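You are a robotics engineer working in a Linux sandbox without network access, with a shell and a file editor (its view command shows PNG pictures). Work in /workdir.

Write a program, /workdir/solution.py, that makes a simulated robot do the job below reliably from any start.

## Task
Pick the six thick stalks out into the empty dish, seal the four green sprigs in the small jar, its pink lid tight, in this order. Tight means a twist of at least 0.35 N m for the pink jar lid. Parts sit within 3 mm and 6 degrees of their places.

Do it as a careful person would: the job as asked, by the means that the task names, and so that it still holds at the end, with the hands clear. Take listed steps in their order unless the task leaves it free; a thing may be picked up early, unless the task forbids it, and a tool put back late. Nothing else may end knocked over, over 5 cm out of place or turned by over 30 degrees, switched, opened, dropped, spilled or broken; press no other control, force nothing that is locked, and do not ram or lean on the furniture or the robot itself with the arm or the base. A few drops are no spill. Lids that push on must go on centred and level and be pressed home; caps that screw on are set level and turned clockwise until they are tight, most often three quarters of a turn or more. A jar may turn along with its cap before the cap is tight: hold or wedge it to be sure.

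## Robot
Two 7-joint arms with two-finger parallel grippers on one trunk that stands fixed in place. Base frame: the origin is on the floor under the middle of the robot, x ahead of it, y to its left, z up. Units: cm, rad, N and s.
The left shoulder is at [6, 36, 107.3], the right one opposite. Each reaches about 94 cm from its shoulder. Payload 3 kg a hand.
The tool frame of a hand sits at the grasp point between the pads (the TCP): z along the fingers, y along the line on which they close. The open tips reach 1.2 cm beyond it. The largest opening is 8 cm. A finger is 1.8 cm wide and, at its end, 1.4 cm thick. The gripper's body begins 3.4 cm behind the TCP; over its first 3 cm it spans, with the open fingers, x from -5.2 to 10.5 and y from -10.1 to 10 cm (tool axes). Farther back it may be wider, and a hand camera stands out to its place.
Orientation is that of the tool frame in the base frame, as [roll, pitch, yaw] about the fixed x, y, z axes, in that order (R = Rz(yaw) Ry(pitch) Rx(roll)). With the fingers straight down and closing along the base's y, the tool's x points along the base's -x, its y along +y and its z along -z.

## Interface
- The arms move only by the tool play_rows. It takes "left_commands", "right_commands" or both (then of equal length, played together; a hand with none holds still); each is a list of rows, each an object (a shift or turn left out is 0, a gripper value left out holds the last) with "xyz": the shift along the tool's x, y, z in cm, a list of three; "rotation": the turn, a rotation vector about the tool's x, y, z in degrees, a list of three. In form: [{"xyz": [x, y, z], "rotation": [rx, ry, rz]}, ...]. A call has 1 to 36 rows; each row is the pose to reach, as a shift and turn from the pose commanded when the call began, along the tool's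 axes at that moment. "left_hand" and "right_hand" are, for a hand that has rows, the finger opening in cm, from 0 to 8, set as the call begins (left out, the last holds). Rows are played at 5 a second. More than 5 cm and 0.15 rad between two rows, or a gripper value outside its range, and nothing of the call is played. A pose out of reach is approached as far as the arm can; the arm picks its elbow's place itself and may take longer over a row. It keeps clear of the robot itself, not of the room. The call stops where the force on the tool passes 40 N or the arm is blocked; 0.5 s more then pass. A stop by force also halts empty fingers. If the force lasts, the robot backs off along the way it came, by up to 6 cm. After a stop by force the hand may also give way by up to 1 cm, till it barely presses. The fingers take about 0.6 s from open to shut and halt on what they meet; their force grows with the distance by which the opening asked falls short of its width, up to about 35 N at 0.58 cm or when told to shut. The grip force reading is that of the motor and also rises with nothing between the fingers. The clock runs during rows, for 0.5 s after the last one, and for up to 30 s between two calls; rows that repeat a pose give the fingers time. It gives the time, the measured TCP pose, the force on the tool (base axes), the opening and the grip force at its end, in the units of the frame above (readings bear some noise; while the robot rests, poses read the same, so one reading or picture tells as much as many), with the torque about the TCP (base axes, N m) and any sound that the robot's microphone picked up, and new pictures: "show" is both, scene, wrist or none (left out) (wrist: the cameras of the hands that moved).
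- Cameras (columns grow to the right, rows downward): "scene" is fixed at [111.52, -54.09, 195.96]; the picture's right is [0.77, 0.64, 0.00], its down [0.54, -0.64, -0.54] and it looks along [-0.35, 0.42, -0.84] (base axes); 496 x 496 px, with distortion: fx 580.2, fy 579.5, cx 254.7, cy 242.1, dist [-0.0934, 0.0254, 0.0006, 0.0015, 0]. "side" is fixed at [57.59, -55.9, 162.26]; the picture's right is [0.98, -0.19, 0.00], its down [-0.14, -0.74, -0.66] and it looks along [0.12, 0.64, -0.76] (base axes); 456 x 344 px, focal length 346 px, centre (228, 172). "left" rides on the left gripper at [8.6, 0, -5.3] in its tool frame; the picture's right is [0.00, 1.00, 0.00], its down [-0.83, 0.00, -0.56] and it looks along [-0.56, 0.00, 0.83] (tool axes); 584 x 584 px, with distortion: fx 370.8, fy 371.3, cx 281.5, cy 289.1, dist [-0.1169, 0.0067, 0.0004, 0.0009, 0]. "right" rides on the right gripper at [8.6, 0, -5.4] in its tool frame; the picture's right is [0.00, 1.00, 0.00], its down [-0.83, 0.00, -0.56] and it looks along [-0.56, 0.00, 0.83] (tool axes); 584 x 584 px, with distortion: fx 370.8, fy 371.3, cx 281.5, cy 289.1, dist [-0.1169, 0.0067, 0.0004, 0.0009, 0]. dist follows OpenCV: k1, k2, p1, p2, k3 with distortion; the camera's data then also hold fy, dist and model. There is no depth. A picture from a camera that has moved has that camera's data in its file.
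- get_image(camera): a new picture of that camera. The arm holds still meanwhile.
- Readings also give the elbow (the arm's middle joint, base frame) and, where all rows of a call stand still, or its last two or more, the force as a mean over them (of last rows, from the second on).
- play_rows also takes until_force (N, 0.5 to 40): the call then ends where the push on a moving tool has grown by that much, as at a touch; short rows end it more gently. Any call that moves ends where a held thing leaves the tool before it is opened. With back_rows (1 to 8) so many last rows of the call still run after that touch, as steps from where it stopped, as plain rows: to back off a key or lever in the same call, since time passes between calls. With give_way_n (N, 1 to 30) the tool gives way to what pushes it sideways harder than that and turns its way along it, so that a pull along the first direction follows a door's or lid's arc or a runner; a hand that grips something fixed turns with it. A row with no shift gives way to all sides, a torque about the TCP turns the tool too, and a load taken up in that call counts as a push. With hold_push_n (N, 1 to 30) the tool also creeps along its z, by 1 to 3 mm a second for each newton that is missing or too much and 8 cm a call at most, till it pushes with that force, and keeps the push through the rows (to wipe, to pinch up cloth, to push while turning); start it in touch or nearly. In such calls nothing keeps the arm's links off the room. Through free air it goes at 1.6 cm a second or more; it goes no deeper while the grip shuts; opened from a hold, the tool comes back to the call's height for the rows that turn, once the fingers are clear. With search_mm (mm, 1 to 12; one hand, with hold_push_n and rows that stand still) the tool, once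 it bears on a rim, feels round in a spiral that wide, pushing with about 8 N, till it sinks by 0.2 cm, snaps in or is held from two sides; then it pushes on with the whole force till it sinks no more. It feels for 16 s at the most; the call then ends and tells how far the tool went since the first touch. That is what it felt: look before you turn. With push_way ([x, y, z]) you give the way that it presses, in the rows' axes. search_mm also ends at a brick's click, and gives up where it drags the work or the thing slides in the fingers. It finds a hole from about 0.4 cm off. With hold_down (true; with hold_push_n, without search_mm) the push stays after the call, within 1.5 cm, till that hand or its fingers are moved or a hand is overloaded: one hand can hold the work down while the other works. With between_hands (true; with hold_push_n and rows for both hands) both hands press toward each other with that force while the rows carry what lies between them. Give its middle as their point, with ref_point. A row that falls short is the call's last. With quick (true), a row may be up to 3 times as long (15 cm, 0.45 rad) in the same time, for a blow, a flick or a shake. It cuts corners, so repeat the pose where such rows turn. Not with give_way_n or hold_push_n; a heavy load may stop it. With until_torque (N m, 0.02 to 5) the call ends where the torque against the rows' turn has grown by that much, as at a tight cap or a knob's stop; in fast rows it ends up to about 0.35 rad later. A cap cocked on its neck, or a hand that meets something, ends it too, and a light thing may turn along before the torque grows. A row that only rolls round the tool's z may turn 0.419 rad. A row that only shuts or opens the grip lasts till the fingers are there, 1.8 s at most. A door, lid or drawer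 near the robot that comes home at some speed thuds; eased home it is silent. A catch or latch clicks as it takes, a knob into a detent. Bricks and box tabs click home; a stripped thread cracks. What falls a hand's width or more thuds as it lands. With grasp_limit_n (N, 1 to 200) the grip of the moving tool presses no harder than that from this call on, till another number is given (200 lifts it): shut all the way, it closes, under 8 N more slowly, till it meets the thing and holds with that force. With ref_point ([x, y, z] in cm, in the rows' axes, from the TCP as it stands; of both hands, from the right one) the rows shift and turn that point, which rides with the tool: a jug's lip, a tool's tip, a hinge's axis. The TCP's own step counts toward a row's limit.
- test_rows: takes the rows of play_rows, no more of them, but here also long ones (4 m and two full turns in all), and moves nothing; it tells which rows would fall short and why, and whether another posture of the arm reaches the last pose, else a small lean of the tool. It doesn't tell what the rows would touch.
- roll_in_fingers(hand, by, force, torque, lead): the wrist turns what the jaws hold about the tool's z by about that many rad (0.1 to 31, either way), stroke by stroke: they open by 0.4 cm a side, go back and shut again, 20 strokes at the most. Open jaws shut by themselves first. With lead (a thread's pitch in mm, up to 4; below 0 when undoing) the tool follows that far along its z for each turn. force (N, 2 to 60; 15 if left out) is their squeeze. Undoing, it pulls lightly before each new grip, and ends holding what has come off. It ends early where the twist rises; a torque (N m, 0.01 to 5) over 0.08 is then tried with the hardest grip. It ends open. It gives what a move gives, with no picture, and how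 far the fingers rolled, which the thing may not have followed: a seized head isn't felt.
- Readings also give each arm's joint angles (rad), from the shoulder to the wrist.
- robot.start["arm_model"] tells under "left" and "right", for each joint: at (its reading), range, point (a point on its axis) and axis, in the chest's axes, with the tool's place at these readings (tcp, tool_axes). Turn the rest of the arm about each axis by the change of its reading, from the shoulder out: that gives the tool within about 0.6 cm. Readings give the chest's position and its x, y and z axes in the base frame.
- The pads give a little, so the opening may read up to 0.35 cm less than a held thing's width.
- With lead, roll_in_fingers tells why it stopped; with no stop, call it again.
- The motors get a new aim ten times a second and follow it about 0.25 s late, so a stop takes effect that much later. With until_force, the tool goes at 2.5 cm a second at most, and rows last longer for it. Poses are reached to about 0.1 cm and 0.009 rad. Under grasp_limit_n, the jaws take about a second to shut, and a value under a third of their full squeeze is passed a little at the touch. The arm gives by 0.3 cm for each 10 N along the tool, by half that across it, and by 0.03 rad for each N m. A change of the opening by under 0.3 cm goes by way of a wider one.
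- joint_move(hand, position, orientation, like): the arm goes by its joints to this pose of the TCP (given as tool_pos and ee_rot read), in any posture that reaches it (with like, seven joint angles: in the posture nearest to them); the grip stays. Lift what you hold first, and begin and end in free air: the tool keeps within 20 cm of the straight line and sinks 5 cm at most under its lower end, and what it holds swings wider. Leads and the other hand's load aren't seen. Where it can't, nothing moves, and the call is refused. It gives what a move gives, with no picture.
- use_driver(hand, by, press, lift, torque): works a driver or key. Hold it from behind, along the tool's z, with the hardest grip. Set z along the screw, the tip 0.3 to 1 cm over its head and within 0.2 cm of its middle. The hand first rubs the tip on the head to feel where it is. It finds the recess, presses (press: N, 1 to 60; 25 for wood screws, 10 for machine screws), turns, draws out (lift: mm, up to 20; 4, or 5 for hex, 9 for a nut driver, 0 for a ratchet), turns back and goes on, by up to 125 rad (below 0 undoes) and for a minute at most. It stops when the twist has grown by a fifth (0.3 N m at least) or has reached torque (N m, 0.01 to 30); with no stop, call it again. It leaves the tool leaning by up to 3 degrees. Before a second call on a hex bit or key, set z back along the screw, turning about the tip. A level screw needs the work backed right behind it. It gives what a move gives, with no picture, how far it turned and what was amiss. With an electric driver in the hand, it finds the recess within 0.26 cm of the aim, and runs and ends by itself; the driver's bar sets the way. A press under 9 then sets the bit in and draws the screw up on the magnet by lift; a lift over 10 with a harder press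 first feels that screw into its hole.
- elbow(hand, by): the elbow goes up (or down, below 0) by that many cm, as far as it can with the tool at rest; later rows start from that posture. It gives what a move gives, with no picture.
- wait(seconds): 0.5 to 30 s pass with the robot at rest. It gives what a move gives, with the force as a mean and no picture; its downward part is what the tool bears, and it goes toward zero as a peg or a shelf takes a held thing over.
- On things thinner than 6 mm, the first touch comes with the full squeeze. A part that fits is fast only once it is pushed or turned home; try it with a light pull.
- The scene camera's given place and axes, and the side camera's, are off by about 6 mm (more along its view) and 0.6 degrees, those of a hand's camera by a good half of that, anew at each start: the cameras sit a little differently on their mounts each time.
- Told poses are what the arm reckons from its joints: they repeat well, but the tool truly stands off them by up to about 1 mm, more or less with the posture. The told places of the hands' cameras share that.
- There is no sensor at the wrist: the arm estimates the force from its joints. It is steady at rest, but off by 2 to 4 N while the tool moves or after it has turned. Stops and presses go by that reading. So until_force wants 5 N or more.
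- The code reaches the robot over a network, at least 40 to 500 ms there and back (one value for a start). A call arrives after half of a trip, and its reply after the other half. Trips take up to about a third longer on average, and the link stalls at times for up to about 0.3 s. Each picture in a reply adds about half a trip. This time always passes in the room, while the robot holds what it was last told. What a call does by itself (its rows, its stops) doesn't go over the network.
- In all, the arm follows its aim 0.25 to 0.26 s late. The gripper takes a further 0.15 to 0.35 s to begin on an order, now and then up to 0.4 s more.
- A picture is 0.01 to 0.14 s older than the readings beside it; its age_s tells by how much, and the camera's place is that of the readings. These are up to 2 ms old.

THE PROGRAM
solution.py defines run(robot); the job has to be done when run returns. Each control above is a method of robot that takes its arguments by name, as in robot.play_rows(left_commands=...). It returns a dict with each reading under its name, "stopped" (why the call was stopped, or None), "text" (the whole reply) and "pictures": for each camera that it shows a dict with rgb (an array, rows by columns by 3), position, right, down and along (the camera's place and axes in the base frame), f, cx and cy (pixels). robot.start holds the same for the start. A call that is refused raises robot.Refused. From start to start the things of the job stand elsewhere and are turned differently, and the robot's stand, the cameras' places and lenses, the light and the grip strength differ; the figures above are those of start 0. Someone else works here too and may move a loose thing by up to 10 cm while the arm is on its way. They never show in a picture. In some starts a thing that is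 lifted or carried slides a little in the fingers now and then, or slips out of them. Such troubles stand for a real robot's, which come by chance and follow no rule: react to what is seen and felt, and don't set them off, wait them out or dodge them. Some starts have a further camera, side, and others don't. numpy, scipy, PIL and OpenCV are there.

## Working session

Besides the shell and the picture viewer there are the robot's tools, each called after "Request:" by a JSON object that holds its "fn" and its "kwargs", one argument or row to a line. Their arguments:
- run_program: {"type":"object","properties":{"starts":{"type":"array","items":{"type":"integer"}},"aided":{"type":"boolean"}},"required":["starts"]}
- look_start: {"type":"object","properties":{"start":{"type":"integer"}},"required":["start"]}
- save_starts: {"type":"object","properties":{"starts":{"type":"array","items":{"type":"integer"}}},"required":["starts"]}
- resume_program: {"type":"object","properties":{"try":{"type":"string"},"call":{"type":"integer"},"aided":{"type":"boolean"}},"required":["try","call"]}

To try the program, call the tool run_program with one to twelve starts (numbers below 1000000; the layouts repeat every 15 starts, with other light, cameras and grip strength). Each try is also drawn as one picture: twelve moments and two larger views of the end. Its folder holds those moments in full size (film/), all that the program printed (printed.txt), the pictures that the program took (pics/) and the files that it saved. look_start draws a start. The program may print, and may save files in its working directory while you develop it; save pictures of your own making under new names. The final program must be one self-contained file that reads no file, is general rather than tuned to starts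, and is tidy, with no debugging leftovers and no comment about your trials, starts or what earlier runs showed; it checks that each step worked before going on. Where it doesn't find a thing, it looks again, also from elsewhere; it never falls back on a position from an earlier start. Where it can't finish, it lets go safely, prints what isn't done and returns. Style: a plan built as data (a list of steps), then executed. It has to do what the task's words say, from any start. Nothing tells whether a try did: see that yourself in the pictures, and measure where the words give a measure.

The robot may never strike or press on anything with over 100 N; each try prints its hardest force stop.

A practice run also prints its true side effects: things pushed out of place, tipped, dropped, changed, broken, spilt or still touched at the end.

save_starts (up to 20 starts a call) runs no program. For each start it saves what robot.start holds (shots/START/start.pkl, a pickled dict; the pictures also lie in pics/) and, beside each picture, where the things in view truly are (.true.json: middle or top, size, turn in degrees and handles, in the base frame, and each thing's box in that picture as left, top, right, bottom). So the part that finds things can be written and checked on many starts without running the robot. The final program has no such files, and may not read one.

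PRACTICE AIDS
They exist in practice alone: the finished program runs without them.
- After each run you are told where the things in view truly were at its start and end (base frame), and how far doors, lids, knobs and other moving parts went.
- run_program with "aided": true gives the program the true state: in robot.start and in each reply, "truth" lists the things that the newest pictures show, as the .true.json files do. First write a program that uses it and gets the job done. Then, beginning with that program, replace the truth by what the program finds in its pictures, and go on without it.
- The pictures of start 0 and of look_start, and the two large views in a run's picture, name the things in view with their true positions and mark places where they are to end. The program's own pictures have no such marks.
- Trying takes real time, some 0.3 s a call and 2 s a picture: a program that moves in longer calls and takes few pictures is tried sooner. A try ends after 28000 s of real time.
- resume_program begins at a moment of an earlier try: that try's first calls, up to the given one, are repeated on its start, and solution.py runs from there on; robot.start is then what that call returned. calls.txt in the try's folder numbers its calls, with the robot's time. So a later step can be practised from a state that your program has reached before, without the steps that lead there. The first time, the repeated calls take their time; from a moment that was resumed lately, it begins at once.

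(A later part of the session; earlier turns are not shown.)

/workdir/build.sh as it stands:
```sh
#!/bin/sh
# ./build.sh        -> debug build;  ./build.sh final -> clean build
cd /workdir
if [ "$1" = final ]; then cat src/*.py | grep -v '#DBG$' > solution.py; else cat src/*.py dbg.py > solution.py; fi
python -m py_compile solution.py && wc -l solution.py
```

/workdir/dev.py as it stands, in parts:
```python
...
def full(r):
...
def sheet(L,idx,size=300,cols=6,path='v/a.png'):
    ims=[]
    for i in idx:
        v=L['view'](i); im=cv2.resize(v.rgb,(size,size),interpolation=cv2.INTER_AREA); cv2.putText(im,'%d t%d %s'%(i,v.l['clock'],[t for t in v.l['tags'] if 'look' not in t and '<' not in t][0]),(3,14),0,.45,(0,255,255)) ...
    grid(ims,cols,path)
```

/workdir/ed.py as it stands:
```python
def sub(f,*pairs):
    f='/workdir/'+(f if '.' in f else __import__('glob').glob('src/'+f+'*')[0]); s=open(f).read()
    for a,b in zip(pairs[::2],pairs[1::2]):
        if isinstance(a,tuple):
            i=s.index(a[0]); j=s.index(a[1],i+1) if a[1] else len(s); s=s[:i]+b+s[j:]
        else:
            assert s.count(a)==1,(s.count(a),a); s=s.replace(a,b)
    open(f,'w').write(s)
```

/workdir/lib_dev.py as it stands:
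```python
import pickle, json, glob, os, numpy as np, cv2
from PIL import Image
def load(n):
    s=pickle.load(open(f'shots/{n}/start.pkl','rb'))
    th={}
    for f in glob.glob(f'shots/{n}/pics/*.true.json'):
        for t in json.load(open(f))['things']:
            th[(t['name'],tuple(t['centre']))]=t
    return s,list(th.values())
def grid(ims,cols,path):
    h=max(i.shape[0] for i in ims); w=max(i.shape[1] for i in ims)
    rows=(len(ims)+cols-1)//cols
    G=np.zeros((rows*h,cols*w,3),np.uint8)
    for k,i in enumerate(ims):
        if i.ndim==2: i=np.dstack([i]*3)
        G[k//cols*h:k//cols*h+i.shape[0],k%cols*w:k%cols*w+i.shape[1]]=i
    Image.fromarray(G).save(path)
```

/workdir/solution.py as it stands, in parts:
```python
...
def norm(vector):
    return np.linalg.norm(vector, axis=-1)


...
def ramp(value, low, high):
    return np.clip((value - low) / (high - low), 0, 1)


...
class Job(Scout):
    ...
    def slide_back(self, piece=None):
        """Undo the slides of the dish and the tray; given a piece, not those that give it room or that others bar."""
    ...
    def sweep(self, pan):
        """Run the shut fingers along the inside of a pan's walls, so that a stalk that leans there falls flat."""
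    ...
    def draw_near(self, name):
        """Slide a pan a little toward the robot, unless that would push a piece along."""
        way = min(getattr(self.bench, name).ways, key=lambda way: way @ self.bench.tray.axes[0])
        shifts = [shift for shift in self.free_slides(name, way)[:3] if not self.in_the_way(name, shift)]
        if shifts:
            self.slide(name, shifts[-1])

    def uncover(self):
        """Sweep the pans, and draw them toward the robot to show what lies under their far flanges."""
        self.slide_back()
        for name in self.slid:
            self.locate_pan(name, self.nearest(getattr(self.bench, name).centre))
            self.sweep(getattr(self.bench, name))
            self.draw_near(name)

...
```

```bash
cd /workdir && python - <<'E'
from ed import sub
sub('h',
("    def sweep(self, pan):","    def draw_near(self, name):"),"",
'"""Sweep the pans, and draw them toward the robot to show what lies under their far flanges."""','"""Draw the pans toward the robot to show what lies under their far flanges."""',
"            self.sweep(getattr(self.bench, name))\n","",
"""        grasp = None
        try:
            self.slide_back(piece)
""","""        grasp = None
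        with suppress(Failed):
            self.slide_back(piece)
        try:
""",
"""                    if surveys % 2 == 0:
                        self.uncover()
""","""                    if surveys % 2 == 0:
                        with suppress(Failed):
                            self.uncover()
""",
"""                    + tray.any() * ramp(norm(self.slid["tray"] + tray), 4.5, 6.5) + sum(np.inf if self.waiting else 0.6 for _ in others))
""","""                    + tray.any() * ramp(norm(self.slid["tray"] + tray), 4.5, 6.5)
                    + sum(np.inf if self.waiting else 0.6 for _ in others))
""")
sub('f',"cost = 2.5 * angle ** 2 + 0.1 * abs(shift)","cost = 2.5 * angle ** 2 + abs(shift) * (0.1 + 0.3 * angle)")
E
./build.sh final; awk 'length>120{print FILENAME": "FNR": "length}' solution.py; ./build.sh; rm -rf src_037; cp -r src src_037
```

```text
1847 solution.py
solution.py: 179: 121
solution.py: 670: 122
solution.py: 723: 121
solution.py: 758: 121
solution.py: 854: 123
solution.py: 870: 121
solution.py: 992: 122
solution.py: 1017: 121
solution.py: 1039: 121
solution.py: 1194: 121
1934 solution.py
```

Request:
{"fn": "run_program", "kwargs": {
  "starts": [161,162,163,164,165,166,167,168,169,170,171,172],
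  "aided": false
}}

```text
start 161: the program ran to its end; ended at 1559 s after 580 calls; force stops 0; side effects: none; picture: runs/037_start161/film.png
truly, at the start (base frame, cm): empty steel dish middle [66.6, -26.7, 77.5], turned 85.0 degrees; thick stalk middle [82.8, 5.5, 76.3], turned 82.0 degrees; thick stalk middle [66.3, 4.8, 76.6], turned -35.0 degrees; thick stalk middle [73.1, -2.2, 76.6], turned -76.0 degrees; thick stalk middle [67.5, -13.1, 76.3], turned -180.0 degrees; thick stalk middle [74.8, 10.8, 76.6], turned 103.0 degrees; thick stalk middle [66.4, 14.9, 76.6], turned 53.0 degrees; sample jar middle [77.1, 30.1, 80.4], turned 103.0 degrees; green sprig middle [75.2, 37.4, 76.9], turned 110.0 degrees; green sprig middle [53.7, 3.6, 76.9], turned -179.0 degrees; green sprig middle [77.9, -12.7, 76.9], turned -29.0 degrees; green sprig middle [61.2, -0.5, 77.2], turned 159.0 degrees; pink jar lid middle [62.2, 33.3, 76.8], turned -97.0 degrees; teapot lid middle [81.0, -58.3, 101.4], turned -80.0 degrees; teapot middle [81.0, -58.0, 95.7], turned -80.0 degrees; batch card middle [88.5, -25.0, 76.1], turned -87.0 degrees
truly, at the end (base frame, cm): empty steel dish middle [66.6, -26.7, 77.5], turned 85.0 degrees; thick stalk middle [60.4, -26.1, 76.6], turned 85.0 degrees; thick stalk middle [64.4, -26.0, 76.6], turned -90.0 degrees; thick stalk middle [71.2, -28.0, 76.6], turned -116.0 degrees; thick stalk middle [62.2, -26.2, 76.6], turned -95.0 degrees; thick stalk middle [66.6, -26.8, 76.6], turned 84.0 degrees; thick stalk middle [69.0, -26.9, 76.6], turned 85.0 degrees; sample jar middle [77.4, 30.2, 80.4], turned 86.0 degrees; green sprig middle [78.3, 31.4, 78.1], turned 143.0 degrees; green sprig middle [78.6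, 29.4, 77.4], turned -120.0 degrees; green sprig middle [76.6, 29.0, 79.0], turned -33.0 degrees; green sprig middle [76.2, 30.5, 77.4], turned 99.0 degrees; pink jar lid middle [77.4, 30.2, 84.3], turned -114.0 degrees; teapot lid middle [81.0, -58.3, 101.4], turned -80.0 degrees; teapot middle [81.0, -58.0, 95.7], turned -80.0 degrees; teacup middle [76.0, -78.0, 94.1], turned -110.0 degrees
truly, parts that move: scale tare button slides from 0 (shut) to 2 (open) mm: -0 at the start, -0 to -0 on the way, -0 at the end
 318 SETBACK the load slipped out of the fingers
 987 SETBACK the fingers did not close on a sprig alone
Done. | real 3042s cpu 111s pics 165

start 162: the program ran to its end; ended at 1342 s after 539 calls; force stops 0; side effects: none; picture: runs/037_start162/film.png
truly, at the start (base frame, cm): empty steel dish middle [70.1, -24.2, 77.5], turned 117.0 degrees; thick stalk middle [69.2, 27.3, 76.3], turned -37.0 degrees; thick stalk middle [53.6, 23.5, 76.3], turned -109.0 degrees; thick stalk middle [71.0, -3.0, 76.6], turned 40.0 degrees; thick stalk middle [63.0, 0.5, 76.6], turned 104.0 degrees; thick stalk middle [54.8, -5.1, 76.3], turned 103.0 degrees; thick stalk middle [54.0, 5.1, 76.3], turned -107.0 degrees; sample jar middle [72.2, 35.8, 80.4], turned 33.0 degrees; green sprig middle [83.2, 34.4, 76.9], turned -53.0 degrees; green sprig middle [82.2, 16.4, 76.9], turned -108.0 degrees; green sprig middle [73.7, 3.0, 77.2], turned 114.0 degrees; green sprig middle [72.3, 15.0, 77.2], turned -162.0 degrees; pink jar lid middle [60.7, 31.3, 76.8], turned -114.0 degrees; picking tray middle [67.5, 6.0, 78.2], turned 0.0 degrees; small screw lid middle [86.0, 26.0, 76.7], turned -90.0 degrees; open packing jar middle [92.5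, 18.5, 81.2], turned -75.0 degrees
truly, at the end (base frame, cm): empty steel dish middle [70.1, -24.2, 77.5], turned 117.0 degrees; thick stalk middle [70.0, -23.3, 76.6], turned 138.0 degrees; thick stalk middle [67.6, -24.7, 76.6], turned -45.0 degrees; thick stalk middle [64.6, -26.8, 76.6], turned -64.0 degrees; thick stalk middle [76.0, -21.2, 76.6], turned 117.0 degrees; thick stalk middle [74.0, -22.2, 76.6], turned 117.0 degrees; thick stalk middle [66.6, -25.9, 76.6], turned -60.0 degrees; sample jar middle [73.2, 36.5, 80.4], turned 20.0 degrees; green sprig middle [74.3, 35.7, 78.0], turned -47.0 degrees; green sprig middle [72.4, 37.0, 79.2], turned -104.0 degrees; green sprig middle [72.1, 36.2, 77.4], turned -50.0 degrees; green sprig middle [73.6, 37.8, 77.3], turned 149.0 degrees; pink jar lid middle [73.2, 36.5, 84.3], turned -121.0 degrees; teapot lid middle [81.0, -58.3, 101.4], turned -80.0 degrees; teapot middle [81.0, -58.0, 95.7], turned -80.0 degrees; teacup middle [76.0, -78.0, 94.1], turned -110.0 degrees
 546 SETBACK the fingers did not close on a stalk alone
Done. | real 2857s cpu 93s pics 150

start 163: the program ran to its end; ended at 1768 s after 603 calls; force stops 0; side effects: none; picture: runs/037_start163/film.png
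truly, at the start (base frame, cm): empty steel dish middle [69.0, -22.2, 77.5], turned -88.0 degrees; thick stalk middle [82.6, 14.8, 76.3], turned -114.0 degrees; thick stalk middle [58.1, 27.2, 76.3], turned 124.0 degrees; thick stalk middle [71.2, -5.6, 76.6], turned 161.0 degrees; thick stalk middle [55.1, -10.3, 76.3], turned -90.0 degrees; thick stalk middle [54.1, 7.1, 76.3], turned 72.0 degrees; thick stalk middle [73.3, 8.0, 76.6], turned -123.0 degrees; sample jar middle [76.1, 43.3, 80.4], turned -87.0 degrees; green sprig middle [70.9, 14.9, 77.2], turned -19.0 degrees; green sprig middle [61.8, -1.0, 77.2], turned -61.0 degrees; green sprig middle [82.2, 6.3, 76.9], turned -73.0 degrees; green sprig middle [65.7, 5.9, 77.2], turned 5.0 degrees; pink jar lid middle [67.8, 31.1, 76.8], turned -63.0 degrees; picking tray middle [67.5, 6.0, 78.2], turned 0.0 degrees; batch card middle [88.5, -25.0, 76.1], turned -87.0 degrees
truly, at the end (base frame, cm): empty steel dish middle [69.1, -21.9, 77.5], turned -88.0 degrees; thick stalk middle [72.2, -20.0, 76.6], turned -42.0 degrees; thick stalk middle [64.7, -21.1, 76.6], turned 87.0 degrees; thick stalk middle [71.1, -21.7, 76.9], turned 96.0 degrees; thick stalk middle [66.9, -22.0, 76.6], turned -87.0 degrees; thick stalk middle [63.1, -22.3, 76.6], turned 94.0 degrees; thick stalk middle [68.8, -22.0, 76.6], turned -88.0 degrees; sample jar middle [76.9, 43.1, 80.4], turned -114.0 degrees; green sprig middle [76.9, 43.0, 77.3], turned 1.0 degrees; green sprig middle [76.8, 44.6, 78.4], turned 1.0 degrees; green sprig middle [76.7, 43.3, 80.2], turned -56.0 degrees; green sprig middle [77.0, 41.7, 78.7], turned 6.0 degrees; pink jar lid middle [76.9, 43.1, 84.3], turned -76.0 degrees; teapot lid middle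 [81.0, -58.3, 101.4], turned -80.0 degrees; teapot middle [81.0, -58.0, 95.7], turned -80.0 degrees; teacup middle [76.0, -78.0, 94.1], turned -110.0 degrees
truly, parts that move: scale tare button slides from 0 (shut) to 2 (open) mm: -0 at the start, -0 to -0 on the way, -0 at the end
 231 SETBACK the load slipped out of the fingers
 493 SETBACK the fingers did not close on a stalk alone
 553 SETBACK the fingers did not close on a stalk alone
 827 SETBACK the load slipped out of the fingers
1156 SETBACK the fingers did not close on a sprig alone
Done. | real 3455s cpu 133s pics 171

start 164: the program ran to its end; ended at 1337 s after 470 calls; force stops 0; side effects: none; picture: runs/037_start164/film.png
truly, at the start (base frame, cm): empty steel dish middle [65.6, -22.0, 77.5], turned -91.0 degrees; thick stalk middle [78.3, 27.8, 76.3], turned -77.0 degrees; thick stalk middle [66.3, 4.8, 76.6], turned -35.0 degrees; thick stalk middle [81.9, 16.4, 76.3], turned -95.0 degrees; thick stalk middle [80.5, -1.9, 76.3], turned 94.0 degrees; thick stalk middle [82.1, 6.9, 76.3], turned -117.0 degrees; thick stalk middle [66.1, 38.2, 76.3], turned 41.0 degrees; sample jar middle [73.0, 29.5, 80.4], turned -90.0 degrees; green sprig middle [76.8, 42.0, 76.9], turned -67.0 degrees; green sprig middle [85.4, 34.1, 76.9], turned -162.0 degrees; green sprig middle [54.7, -8.4, 76.9], turned -88.0 degrees; green sprig middle [59.1, 39.7, 76.9], turned -146.0 degrees; pink jar lid middle [62.0, 30.0, 76.8], turned -90.0 degrees; picking tray middle [67.5, 6.0, 78.2], turned 0.0 degrees; small screw lid middle [86.0, 26.0, 76.7], turned -90.0 degrees
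truly, at the end (base frame, cm): empty steel dish middle [65.6, -22.0, 77.5], turned -91.0 degrees; thick stalk middle [64.6, -21.1, 76.6], turned -91.0 degrees; thick stalk middle [67.9, -22.1, 76.6], turned -91.0 degrees; thick stalk middle [58.1, -20.4, 76.6], turned 87.0 degrees; thick stalk middle [63.4, -21.7, 76.6], turned 89.0 degrees; thick stalk middle [71.6, -20.4, 76.6], turned 135.0 degrees; thick stalk middle [61.2, -20.8, 76.6], turned -92.0 degrees; sample jar middle [72.8, 29.5, 80.4], turned -103.0 degrees; green sprig middle [71.7, 29.0, 78.8], turned 165.0 degrees; green sprig middle [74.2, 29.8, 78.0], turned -126.0 degrees; green sprig middle [72.9, 28.0, 77.3], turned -173.0 degrees; pink jar lid middle [72.8, 29.5, 84.3], turned -115.0 degrees; teapot lid middle [81.0, -58.3, 101.4], turned -80.0 degrees; teapot middle [81.0, -58.0, 95.7], turned -80.0 degrees; teacup middle [76.0, -78.0, 94.1], turned -110.0 degrees; kettle switch middle [100.3, -60.8, 94.8], turned to 0.0 degrees (shut 0.0, open 14.0)
truly, parts that move: scale tare button slides from 0 (shut) to 2 (open) mm: -0 at the start, -0 to -0 on the way, -0 at the end; kettle switch turns from 0 (shut) to 14 (open) degrees: 0 at the start, 0 to 0 on the way, 0 at the end
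 277 SETBACK no stalk lies there
Done. | real 2494s cpu 108s pics 132

start 165: the program ran to its end; ended at 1516 s after 531 calls; force stops 0; side effects: none; picture: runs/037_start165/film.png
truly, at the start (base frame, cm): empty steel dish middle [75.3, -23.3, 77.5], turned -89.0 degrees; thick stalk middle [74.1, 11.9, 76.6], turned 74.0 degrees; thick stalk middle [78.0, -12.1, 76.3], turned 4.0 degrees; thick stalk middle [76.3, 1.7, 76.6], turned -40.0 degrees; thick stalk middle [67.3, -1.8, 76.6], turned -82.0 degrees; thick stalk middle [59.1, 4.4, 76.3], turned 91.0 degrees; thick stalk middle [67.5, 13.2, 76.6], turned -54.0 degrees; sample jar middle [78.9, 33.7, 80.4], turned 0.0 degrees; green sprig middle [74.6, 26.0, 76.9], turned 98.0 degrees; green sprig middle [69.2, 40.3, 76.9], turned 121.0 degrees; green sprig middle [84.8, -9.1, 76.9], turned 97.0 degrees; green sprig middle [60.6, -12.0, 76.9], turned -14.0 degrees; pink jar lid middle [64.7, 29.5, 76.8], turned -74.0 degrees; picking tray middle [72.5, 6.0, 78.2], turned 0.0 degrees
truly, at the end (base frame, cm): empty steel dish middle [75.2, -24.6, 77.5], turned -90.0 degrees; thick stalk middle [79.4, -24.7, 76.6], turned 91.0 degrees; thick stalk middle [73.0, -24.4, 76.6], turned 90.0 degrees; thick stalk middle [83.5, -24.7, 76.6], turned -90.0 degrees; thick stalk middle [77.4, -24.4, 76.6], turned -90.0 degrees; thick stalk middle [70.5, -24.5, 76.6], turned 91.0 degrees; thick stalk middle [74.7, -24.9, 76.6], turned -90.0 degrees; sample jar middle [78.6, 33.1, 80.4], turned -11.0 degrees; green sprig middle [78.1, 34.5, 77.3], turned 16.0 degrees; green sprig middle [78.4, 33.0, 78.5], turned 28.0 degrees; green sprig middle [77.8, 32.6, 80.3], turned -5.0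 degrees; green sprig middle [79.6, 32.0, 77.4], turned -140.0 degrees; pink jar lid middle [78.6, 33.1, 84.3], turned -85.0 degrees; teapot lid middle [86.0, -58.3, 101.4], turned -80.0 degrees; teapot middle [86.0, -58.0, 95.7], turned -80.0 degrees; teacup middle [81.0, -78.0, 94.1], turned -110.0 degrees
Done. | real 2903s cpu 127s pics 144

start 166: the program ran to its end; ended at 1316 s after 514 calls; force stops 0; side effects: none; picture: runs/037_start166/film.png
truly, at the start (base frame, cm): empty steel dish middle [66.7, -24.1, 77.5], turned -104.0 degrees; thick stalk middle [63.9, -0.2, 76.6], turned 159.0 degrees; thick stalk middle [54.6, 3.2, 76.3], turned -101.0 degrees; thick stalk middle [73.4, 15.1, 76.6], turned -108.0 degrees; thick stalk middle [69.5, -11.2, 76.3], turned -177.0 degrees; thick stalk middle [81.3, 35.8, 76.3], turned 138.0 degrees; thick stalk middle [74.4, 26.4, 76.3], turned -169.0 degrees; sample jar middle [72.7, 32.8, 80.4], turned 94.0 degrees; green sprig middle [62.5, 40.3, 76.9], turned 93.0 degrees; green sprig middle [82.3, 16.5, 76.9], turned -46.0 degrees; green sprig middle [56.8, 24.0, 76.9], turned -26.0 degrees; green sprig middle [67.5, 39.8, 76.9], turned 27.0 degrees; pink jar lid middle [64.1, 30.8, 76.8], turned -92.0 degrees; picking tray middle [67.5, 6.0, 78.2], turned 0.0 degrees
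truly, at the end (base frame, cm): empty steel dish middle [66.7, -24.1, 77.5], turned -104.0 degrees; thick stalk middle [68.9, -24.6, 76.6], turned 75.0 degrees; thick stalk middle [66.7, -24.0, 76.6], turned -104.0 degrees; thick stalk middle [70.3, -25.0, 76.6], turned -104.0 degrees; thick stalk middle [62.9, -23.2, 76.6], turned -104.0 degrees; thick stalk middle [60.2, -22.6, 76.6], turned 80.0 degrees; thick stalk middle [65.7, -22.8, 76.6], turned 75.0 degrees; sample jar middle [72.9, 32.5, 80.4], turned 84.0 degrees; green sprig middle [73.7, 33.7, 77.3], turned -28.0 degrees; green sprig middle [73.7, 32.1, 78.6], turned -26.0 degrees; green sprig middle [71.4, 33.1, 77.9], turned 79.0 degrees; green sprig middle [72.3, 31.1, 77.4], turned 159.0 degrees; pink jar lid middle [72.9, 32.5, 84.3], turned -109.0 degrees; teapot lid middle [81.0, -58.3, 101.4], turned -80.0 degrees; teapot middle [81.0, -58.0, 95.7], turned -80.0 degrees; teacup middle [76.0, -78.0, 94.1], turned -110.0 degrees
truly, parts that move: scale tare button slides from 0 (shut) to 2 (open) mm: -0 at the start, -0 to -0 on the way, -0 at the end
 547 SETBACK the fingers did not close on a stalk alone
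Done. | real 2633s cpu 113s pics 142

start 167: the program ran to its end; ended at 1376 s after 517 calls; force stops 0; side effects: none; picture: runs/037_start167/film.png
truly, at the start (base frame, cm): empty steel dish middle [72.4, 21.7, 77.5], turned -42.0 degrees; thick stalk middle [59.8, 41.0, 76.6], turned -65.0 degrees; thick stalk middle [51.0, 26.1, 76.3], turned 139.0 degrees; thick stalk middle [70.1, 36.7, 76.3], turned -128.0 degrees; thick stalk middle [42.8, 44.1, 76.6], turned -46.0 degrees; thick stalk middle [41.0, 71.2, 76.3], turned 145.0 degrees; thick stalk middle [33.3, 44.0, 76.3], turned 136.0 degrees; sample jar middle [39.8, 63.8, 80.4], turned -50.0 degrees; green sprig middle [32.9, 71.1, 76.9], turned -38.0 degrees; green sprig middle [39.5, 51.3, 77.2], turned -167.0 degrees; green sprig middle [43.2, 33.7, 76.9], turned 24.0 degrees; green sprig middle [52.7, 55.5, 77.2], turned 131.0 degrees; pink jar lid middle [31.0, 57.1, 76.8], turned -50.0 degrees; picking tray middle [51.5, 46.2, 78.2], turned 45.0 degrees; small screw lid middle [49.5, 72.1, 76.7], turned -45.0 degrees; open packing jar middle [59.4, 71.4, 81.2], turned -30.0 degrees
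truly, at the end (base frame, cm): empty steel dish middle [72.4, 21.7, 77.5], turned -42.0 degrees; thick stalk middle [69.6, 18.4, 76.6], turned -40.0 degrees; thick stalk middle [70.9, 20.1, 76.6], turned 142.0 degrees; thick stalk middle [73.8, 23.0, 76.6], turned -42.0 degrees; thick stalk middle [77.0, 26.4, 76.6], turned -42.0 degrees; thick stalk middle [75.5, 25.1, 76.6], turned 138.0 degrees; thick stalk middle [72.4, 21.7, 76.6], turned 139.0 degrees; sample jar middle [40.4, 63.9, 80.4], turned -65.0 degrees; green sprig middle [41.6, 64.3, 77.7], turned -54.0 degrees; green sprig middle [40.1, 62.6, 77.7], turned -168.0 degrees; green sprig middle [39.1, 64.6, 77.4], turned 56.0 degrees; green sprig middle [40.3, 65.0, 79.2], turned -140.0 degrees; pink jar lid middle [40.4, 63.9, 84.3], turned -60.0 degrees; ikat cloth middle [56.1, 121.2, 109.9], its own corners [[14.1, 163.8, 77.0], [100.3, 76.9, 76.8], [101.5, 76.2, 142.2], [5.8, 171.8, 142.2]], 3% lying open; scale tare button middle [48.4, 95.9, 77.7], slid to -0.0 (shut 0.0, open 0.2); scale power button middle [50.0, 97.5, 77.7], slid to -0.0 (shut 0.0, open 0.2)
truly, parts that move: syrup pump slides from 0 (shut) to 13 (open) mm: -0 at the start, -0 to -0 on the way, -0 at the end; scale tare button slides from 0 (shut) to 2 (open) mm: -0 at the start, -0 to -0 on the way, -0 at the end; scale power button slides from 0 (shut) to 2 (open) mm: -0 at the start, -0 to -0 on the way, -0 at the end
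 230 SETBACK the load slipped out of the fingers
 842 SETBACK the fingers did not close on a sprig alone
 894 SETBACK the fingers did not close on a sprig alone
Done. | real 2824s cpu 95s pics 153

start 168: the program ran to its end; ended at 1309 s after 550 calls; force stops 0; side effects: none; picture: runs/037_start168/film.png
truly, at the start (base frame, cm): empty steel dish middle [62.0, -18.4, 77.5], turned 2.0 degrees; thick stalk middle [74.6, 11.6, 76.6], turned 108.0 degrees; thick stalk middle [73.2, 20.4, 76.6], turned 113.0 degrees; thick stalk middle [64.5, 0.4, 76.6], turned 167.0 degrees; thick stalk middle [54.5, 5.3, 76.3], turned -87.0 degrees; thick stalk middle [55.0, 43.9, 76.3], turned 37.0 degrees; thick stalk middle [63.5, 11.1, 76.6], turned -126.0 degrees; sample jar middle [76.4, 37.4, 80.4], turned -4.0 degrees; green sprig middle [82.9, 21.3, 76.9], turned -131.0 degrees; green sprig middle [61.3, 47.4, 76.9], turned 130.0 degrees; green sprig middle [69.3, 31.0, 76.9], turned -68.0 degrees; green sprig middle [53.6, 15.2, 76.9], turned -110.0 degrees; pink jar lid middle [62.7, 34.7, 76.8], turned -89.0 degrees; picking tray middle [67.5, 11.0, 78.2], turned 0.0 degrees
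truly, at the end (base frame, cm): empty steel dish middle [62.0, -18.4, 77.5], turned 2.0 degrees; thick stalk middle [61.9, -11.7, 76.6], turned -177.0 degrees; thick stalk middle [61.9, -16.1, 76.6], turned 2.0 degrees; thick stalk middle [62.4, -18.4, 76.6], turned 2.0 degrees; thick stalk middle [62.1, -22.7, 76.6], turned -178.0 degrees; thick stalk middle [61.9, -14.1, 76.6], turned 2.0 degrees; thick stalk middle [62.0, -20.6, 76.6], turned -178.0 degrees; sample jar middle [76.6, 37.4, 80.4], turned -14.0 degrees; green sprig middle [76.9, 38.7, 79.0], turned -53.0 degrees; green sprig middle [75.1, 37.0, 78.9], turned 104.0 degrees; green sprig middle [78.1, 37.0, 78.6], turned 67.0 degrees; green sprig middle [76.2, 36.9, 77.3], turned -95.0 degrees; pink jar lid middle [76.6, 37.4, 84.3], turned -100.0 degrees; teapot lid middle [81.1, -53.3, 101.4], turned -80.0 degrees; teapot middle [81.0, -53.0, 95.7], turned -80.0 degrees; teacup middle [76.0, -73.0, 94.1], turned -110.0 degrees
truly, parts that move: scale tare button slides from 0 (shut) to 2 (open) mm: -0 at the start, -0 to -0 on the way, -0 at the end
 260 SETBACK the load slipped out of the fingers
Done. | real 2662s cpu 87s pics 152

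start 169: the program ran to its end; ended at 1308 s after 520 calls; force stops 0; side effects: none; picture: runs/037_start169/film.png
truly, at the start (base frame, cm): empty steel dish middle [68.8, -22.2, 77.5], turned -101.0 degrees; thick stalk middle [54.3, 5.5, 76.3], turned 75.0 degrees; thick stalk middle [69.7, 6.1, 76.6], turned -80.0 degrees; thick stalk middle [73.3, -3.4, 76.6], turned -81.0 degrees; thick stalk middle [68.8, 15.6, 76.6], turned -97.0 degrees; thick stalk middle [76.0, 37.3, 76.3], turned -17.0 degrees; thick stalk middle [56.5, 26.1, 76.3], turned 75.0 degrees; sample jar middle [73.4, 30.4, 80.4], turned -77.0 degrees; green sprig middle [74.7, 13.4, 77.2], turned 67.0 degrees; green sprig middle [82.1, 6.4, 76.9], turned 169.0 degrees; green sprig middle [82.7, 15.1, 76.9], turned -53.0 degrees; green sprig middle [65.6, -2.9, 77.2], turned 95.0 degrees; pink jar lid middle [65.1, 28.5, 76.8], turned -77.0 degrees; picking tray middle [67.5, 6.0, 78.2], turned 0.0 degrees
truly, at the end (base frame, cm): empty steel dish middle [68.8, -22.2, 77.5], turned -101.0 degrees; thick stalk middle [68.7, -22.2, 76.6], turned 78.0 degrees; thick stalk middle [66.3, -22.8, 76.6], turned -101.0 degrees; thick stalk middle [73.0, -23.2, 76.6], turned -101.0 degrees; thick stalk middle [70.9, -22.7, 76.6], turned -101.0 degrees; thick stalk middle [64.5, -21.7, 76.6], turned -109.0 degrees; thick stalk middle [62.6, -20.0, 76.6], turned 79.0 degrees; sample jar middle [73.2, 30.3, 80.4], turned -87.0 degrees; green sprig middle [73.6, 28.9, 77.4], turned -165.0 degrees; green sprig middle [71.9, 30.3, 78.0], turned 2.0 degrees; green sprig middle [74.6, 30.6, 79.1], turned -86.0 degrees; green sprig middle [73.6, 31.8, 77.4], turned 163.0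 degrees; pink jar lid middle [73.2, 30.3, 84.3], turned -93.0 degrees; teapot lid middle [81.0, -58.3, 101.4], turned -80.0 degrees; teapot middle [81.0, -58.0, 95.7], turned -80.0 degrees; teacup middle [76.0, -78.0, 94.1], turned -110.0 degrees
 898 SETBACK the fingers did not close on a sprig alone
Done. | real 2656s cpu 93s pics 146

start 170: the program ran to its end; ended at 1361 s after 519 calls; force stops 0; side effects: none; picture: runs/037_start170/film.png
truly, at the start (base frame, cm): empty steel dish middle [69.1, -22.3, 77.5], turned 97.0 degrees; thick stalk middle [79.4, 28.3, 76.3], turned -100.0 degrees; thick stalk middle [65.1, 26.2, 76.3], turned -161.0 degrees; thick stalk middle [71.0, -3.0, 76.6], turned 40.0 degrees; thick stalk middle [62.6, 0.9, 76.6], turned -107.0 degrees; thick stalk middle [70.5, 3.2, 76.6], turned 18.0 degrees; thick stalk middle [54.6, 12.8, 76.3], turned -107.0 degrees; sample jar middle [81.6, 37.7, 80.4], turned -6.0 degrees; green sprig middle [71.9, 26.5, 76.9], turned -142.0 degrees; green sprig middle [83.9, 13.2, 76.9], turned 171.0 degrees; green sprig middle [58.2, 26.7, 76.9], turned 69.0 degrees; green sprig middle [82.8, 1.7, 76.9], turned 94.0 degrees; pink jar lid middle [64.2, 33.9, 76.8], turned -97.0 degrees; picking tray middle [67.5, 6.0, 78.2], turned 0.0 degrees; batch card middle [88.5, -25.0, 76.1], turned -87.0 degrees; tongs middle [96.6, -8.4, 77.5], turned 2.0 degrees
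truly, at the end (base frame, cm): empty steel dish middle [69.0, -22.3, 77.5], turned 97.0 degrees; thick stalk middle [64.6, -21.8, 76.6], turned 91.0 degrees; thick stalk middle [62.6, -23.1, 76.6], turned 89.0 degrees; thick stalk middle [69.5, -22.1, 76.6], turned 97.0 degrees; thick stalk middle [71.7, -21.9, 76.6], turned -83.0 degrees; thick stalk middle [73.2, -21.6, 76.6], turned 96.0 degrees; thick stalk middle [66.8, -22.5, 76.6], turned -78.0 degrees; sample jar middle [81.8, 37.7, 80.4], turned -24.0 degrees; green sprig middle [81.0, 38.9, 77.3], turned 36.0 degrees; green sprig middle [83.1, 37.5, 77.7], turned 124.0 degrees; green sprig middle [81.2, 36.4, 77.4], turned -19.0 degrees; green sprig middle [81.3, 37.3, 79.2], turned 107.0 degrees; pink jar lid middle [81.8, 37.7, 84.3], turned -105.0 degrees; teapot lid middle [81.1, -58.3, 101.4], turned -80.0 degrees; teapot middle [81.0, -58.0, 95.7], turned -80.0 degrees; teacup middle [76.0, -78.0, 94.1], turned -110.0 degrees
truly, parts that move: scale tare button slides from 0 (shut) to 2 (open) mm: -0 at the start, -0 to -0 on the way, -0 at the end
 191 SETBACK the fingers did not close on a stalk alone
Done. | real 2602s cpu 86s pics 146

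start 171: the program ran to its end; ended at 1449 s after 498 calls; force stops 0; side effects: none; picture: runs/037_start171/film.png
truly, at the start (base frame, cm): empty steel dish middle [69.5, -22.3, 77.5], turned -79.0 degrees; thick stalk middle [62.1, 16.8, 76.6], turned -33.0 degrees; thick stalk middle [69.6, -0.8, 76.6], turned 1.0 degrees; thick stalk middle [83.3, 11.7, 76.3], turned 53.0 degrees; thick stalk middle [72.4, -4.6, 76.6], turned 163.0 degrees; thick stalk middle [78.4, 30.2, 76.3], turned -116.0 degrees; thick stalk middle [57.1, 24.8, 76.3], turned -161.0 degrees; sample jar middle [74.7, 40.9, 80.4], turned 95.0 degrees; green sprig middle [53.8, 5.4, 76.9], turned 106.0 degrees; green sprig middle [61.0, 39.1, 76.9], turned -126.0 degrees; green sprig middle [53.7, 13.2, 76.9], turned 102.0 degrees; green sprig middle [81.4, 2.6, 76.9], turned 96.0 degrees; pink jar lid middle [63.0, 30.9, 76.8], turned -87.0 degrees; picking tray middle [67.5, 6.0, 78.2], turned 0.0 degrees; batch card middle [88.5, -25.0, 76.1], turned -87.0 degrees; tongs middle [96.6, -8.4, 77.5], turned 2.0 degrees
truly, at the end (base frame, cm): empty steel dish middle [69.5, -22.3, 77.5], turned -79.0 degrees; thick stalk middle [76.1, -21.0, 76.6], turned -78.0 degrees; thick stalk middle [73.7, -21.6, 76.6], turned 102.0 degrees; thick stalk middle [65.3, -20.9, 76.6], turned -129.0 degrees; thick stalk middle [67.6, -25.1, 76.6], turned 57.0 degrees; thick stalk middle [66.3, -22.9, 76.6], turned -125.0 degrees; thick stalk middle [71.0, -20.9, 76.6], turned 101.0 degrees; sample jar middle [75.7, 40.1, 80.4], turned 76.0 degrees; green sprig middle [75.9, 39.7, 79.0], turned 138.0 degrees; green sprig middle [74.6, 41.1, 77.3], turned -132.0 degrees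; green sprig middle [77.0, 40.5, 77.4], turned 105.0 degrees; green sprig middle [75.5, 38.6, 77.4], turned -14.0 degrees; pink jar lid middle [75.7, 40.1, 84.3], turned -98.0 degrees; teapot lid middle [81.0, -58.3, 101.4], turned -80.0 degrees; teapot middle [81.0, -58.0, 95.7], turned -80.0 degrees; teacup middle [76.0, -78.0, 94.1], turned -110.0 degrees
truly, parts that move: scale tare button slides from 0 (shut) to 2 (open) mm: -0 at the start, -0 to -0 on the way, -0 at the end
Done. | real 2778s cpu 89s pics 137

start 172: the program ran to its end; ended at 1924 s after 739 calls; force stops 0; side effects: none; picture: runs/037_start172/film.png
truly, at the start (base frame, cm): empty steel dish middle [69.0, -26.7, 77.5], turned -91.0 degrees; thick stalk middle [63.4, -2.7, 76.6], turned -98.0 degrees; thick stalk middle [75.7, -14.8, 76.3], turned -161.0 degrees; thick stalk middle [81.9, 16.9, 76.3], turned 149.0 degrees; thick stalk middle [82.8, 1.1, 76.3], turned -72.0 degrees; thick stalk middle [66.3, 41.2, 76.3], turned -61.0 degrees; thick stalk middle [60.3, 3.0, 76.6], turned 97.0 degrees; sample jar middle [74.6, 29.7, 80.4], turned 154.0 degrees; green sprig middle [59.0, 31.0, 76.9], turned -115.0 degrees; green sprig middle [55.0, 9.3, 76.9], turned -100.0 degrees; green sprig middle [58.3, 23.7, 76.9], turned 14.0 degrees; green sprig middle [70.2, 6.7, 77.2], turned -16.0 degrees; pink jar lid middle [66.3, 27.6, 76.8], turned -83.0 degrees; picking tray middle [67.5, 6.0, 78.2], turned 0.0 degrees; small screw lid middle [86.0, 26.0, 76.7], turned -90.0 degrees
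truly, at the end (base frame, cm): empty steel dish middle [69.0, -26.7, 77.5], turned -91.0 degrees; thick stalk middle [71.1, -26.6, 76.6], turned -91.0 degrees; thick stalk middle [67.4, -26.6, 76.6], turned -91.0 degrees; thick stalk middle [68.5, -25.8, 76.6], turned 83.0 degrees; thick stalk middle [62.3, -25.4, 76.6], turned -93.0 degrees; thick stalk middle [64.5, -25.4, 76.6], turned -90.0 degrees; thick stalk middle [73.5, -26.6, 76.6], turned 93.0 degrees; sample jar middle [74.7, 29.6, 80.4], turned 129.0 degrees; green sprig middle [76.0, 29.2, 78.0], turned 155.0 degrees; green sprig middle [74.8, 31.1, 77.3], turned -6.0 degrees; green sprig middle [74.1, 28.2, 77.4], turned -25.0 degrees; green sprig middle [73.6, 29.7, 78.8], turned -37.0 degrees; pink jar lid middle [74.7, 29.6, 84.3], turned -96.0 degrees; teapot lid middle [81.0, -58.3, 101.4], turned -80.0 degrees; teapot middle [81.0, -58.0, 95.7], turned -80.0 degrees; teacup middle [76.0, -78.0, 94.1], turned -110.0 degrees
truly, parts that move: kettle switch turns from 0 (shut) to 14 (open) degrees: 0 at the start, 0 to 0 on the way, 0 at the end; scale tare button slides from 0 (shut) to 2 (open) mm: -0 at the start, -0 to -0 on the way, -0 at the end
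1138 SETBACK the fingers did not close on a sprig alone
1229 SETBACK the fingers did not close on a sprig alone
1274 SETBACK the fingers did not close on a sprig alone
1486 SETBACK the fingers did not close on a sprig alone
Done. | real 3673s cpu 150s pics 232
```

```bash
cd /workdir; grep -n "PIECE\|jar change\|width\|search" runs/037_start164/log.txt | tail -16 | cut -c1-170; cat t22.py; python - <<'E'
from dev import *
L=full('037_start164')
idx=L['idx']('locate_jar')
print([(i,round(L['pics'][i]['clock'])) for i in idx])
sheet(L,idx[-4:],584,2)
E
cp v/a.png v/jar164.png; python t22.py 037
```

```text
75: 593   width 0.56 litter 0.02
81: 641 PIECE 5 st0.91@80.5,-2.3
87: 680   width 0.53 litter 0.01
94: 723 PIECE 0 sp0.90@59.1,39.7
102: 780   width 1.89 litter 0.00
105: 796   jar change 4.67 False
106: 796 PIECE 1 sp0.91@76.8,42.0
112: 835   width 1.89 litter 0.00
115: 853   jar change 8.49 False
116: 853 PIECE 2 sp0.88@54.7,-8.5
129: 949   width 1.89 litter 0.00
132: 970   jar change 4.60 False
133: 970 PIECE 3 sp0.91@85.4,34.2
140:1026   width 1.93 litter 0.00
143:1043   jar change 8.74 False
144:1057 search [69.29 49.32] 0 
from dev import *
import sys
ims=[]
for r in sorted(sum([glob.glob('runs/%s_start*'%a) for a in sys.argv[1:]],[])):
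    try: L=full(r)
    except Exception as e: continue
    idx=L['idx']('count_in_dish')
    if not idx: continue
    v=L['view'](idx[-1]); d=v.pans[1]
    g=Grid(d.centre,(8,11),0.055,d.yaw)
    im=v.sample(at_height(g.xy,76.6))[0].copy()
    cv2.putText(im,r[5:],(3,14),0,.5,(0,255,255)); ims.append(im)
grid(ims,4,'v/a.png')
[(24, 147), (27, 164), (29, 194), (35, 260), (42, 298), (78, 724), (80, 744), (84, 786), (86, 796), (87, 798), (91, 841), (93, 854), (99, 958), (101, 971), (106, 1032), (108, 1043), (116, 1093), (117, 1098), (118, 1103)]
```

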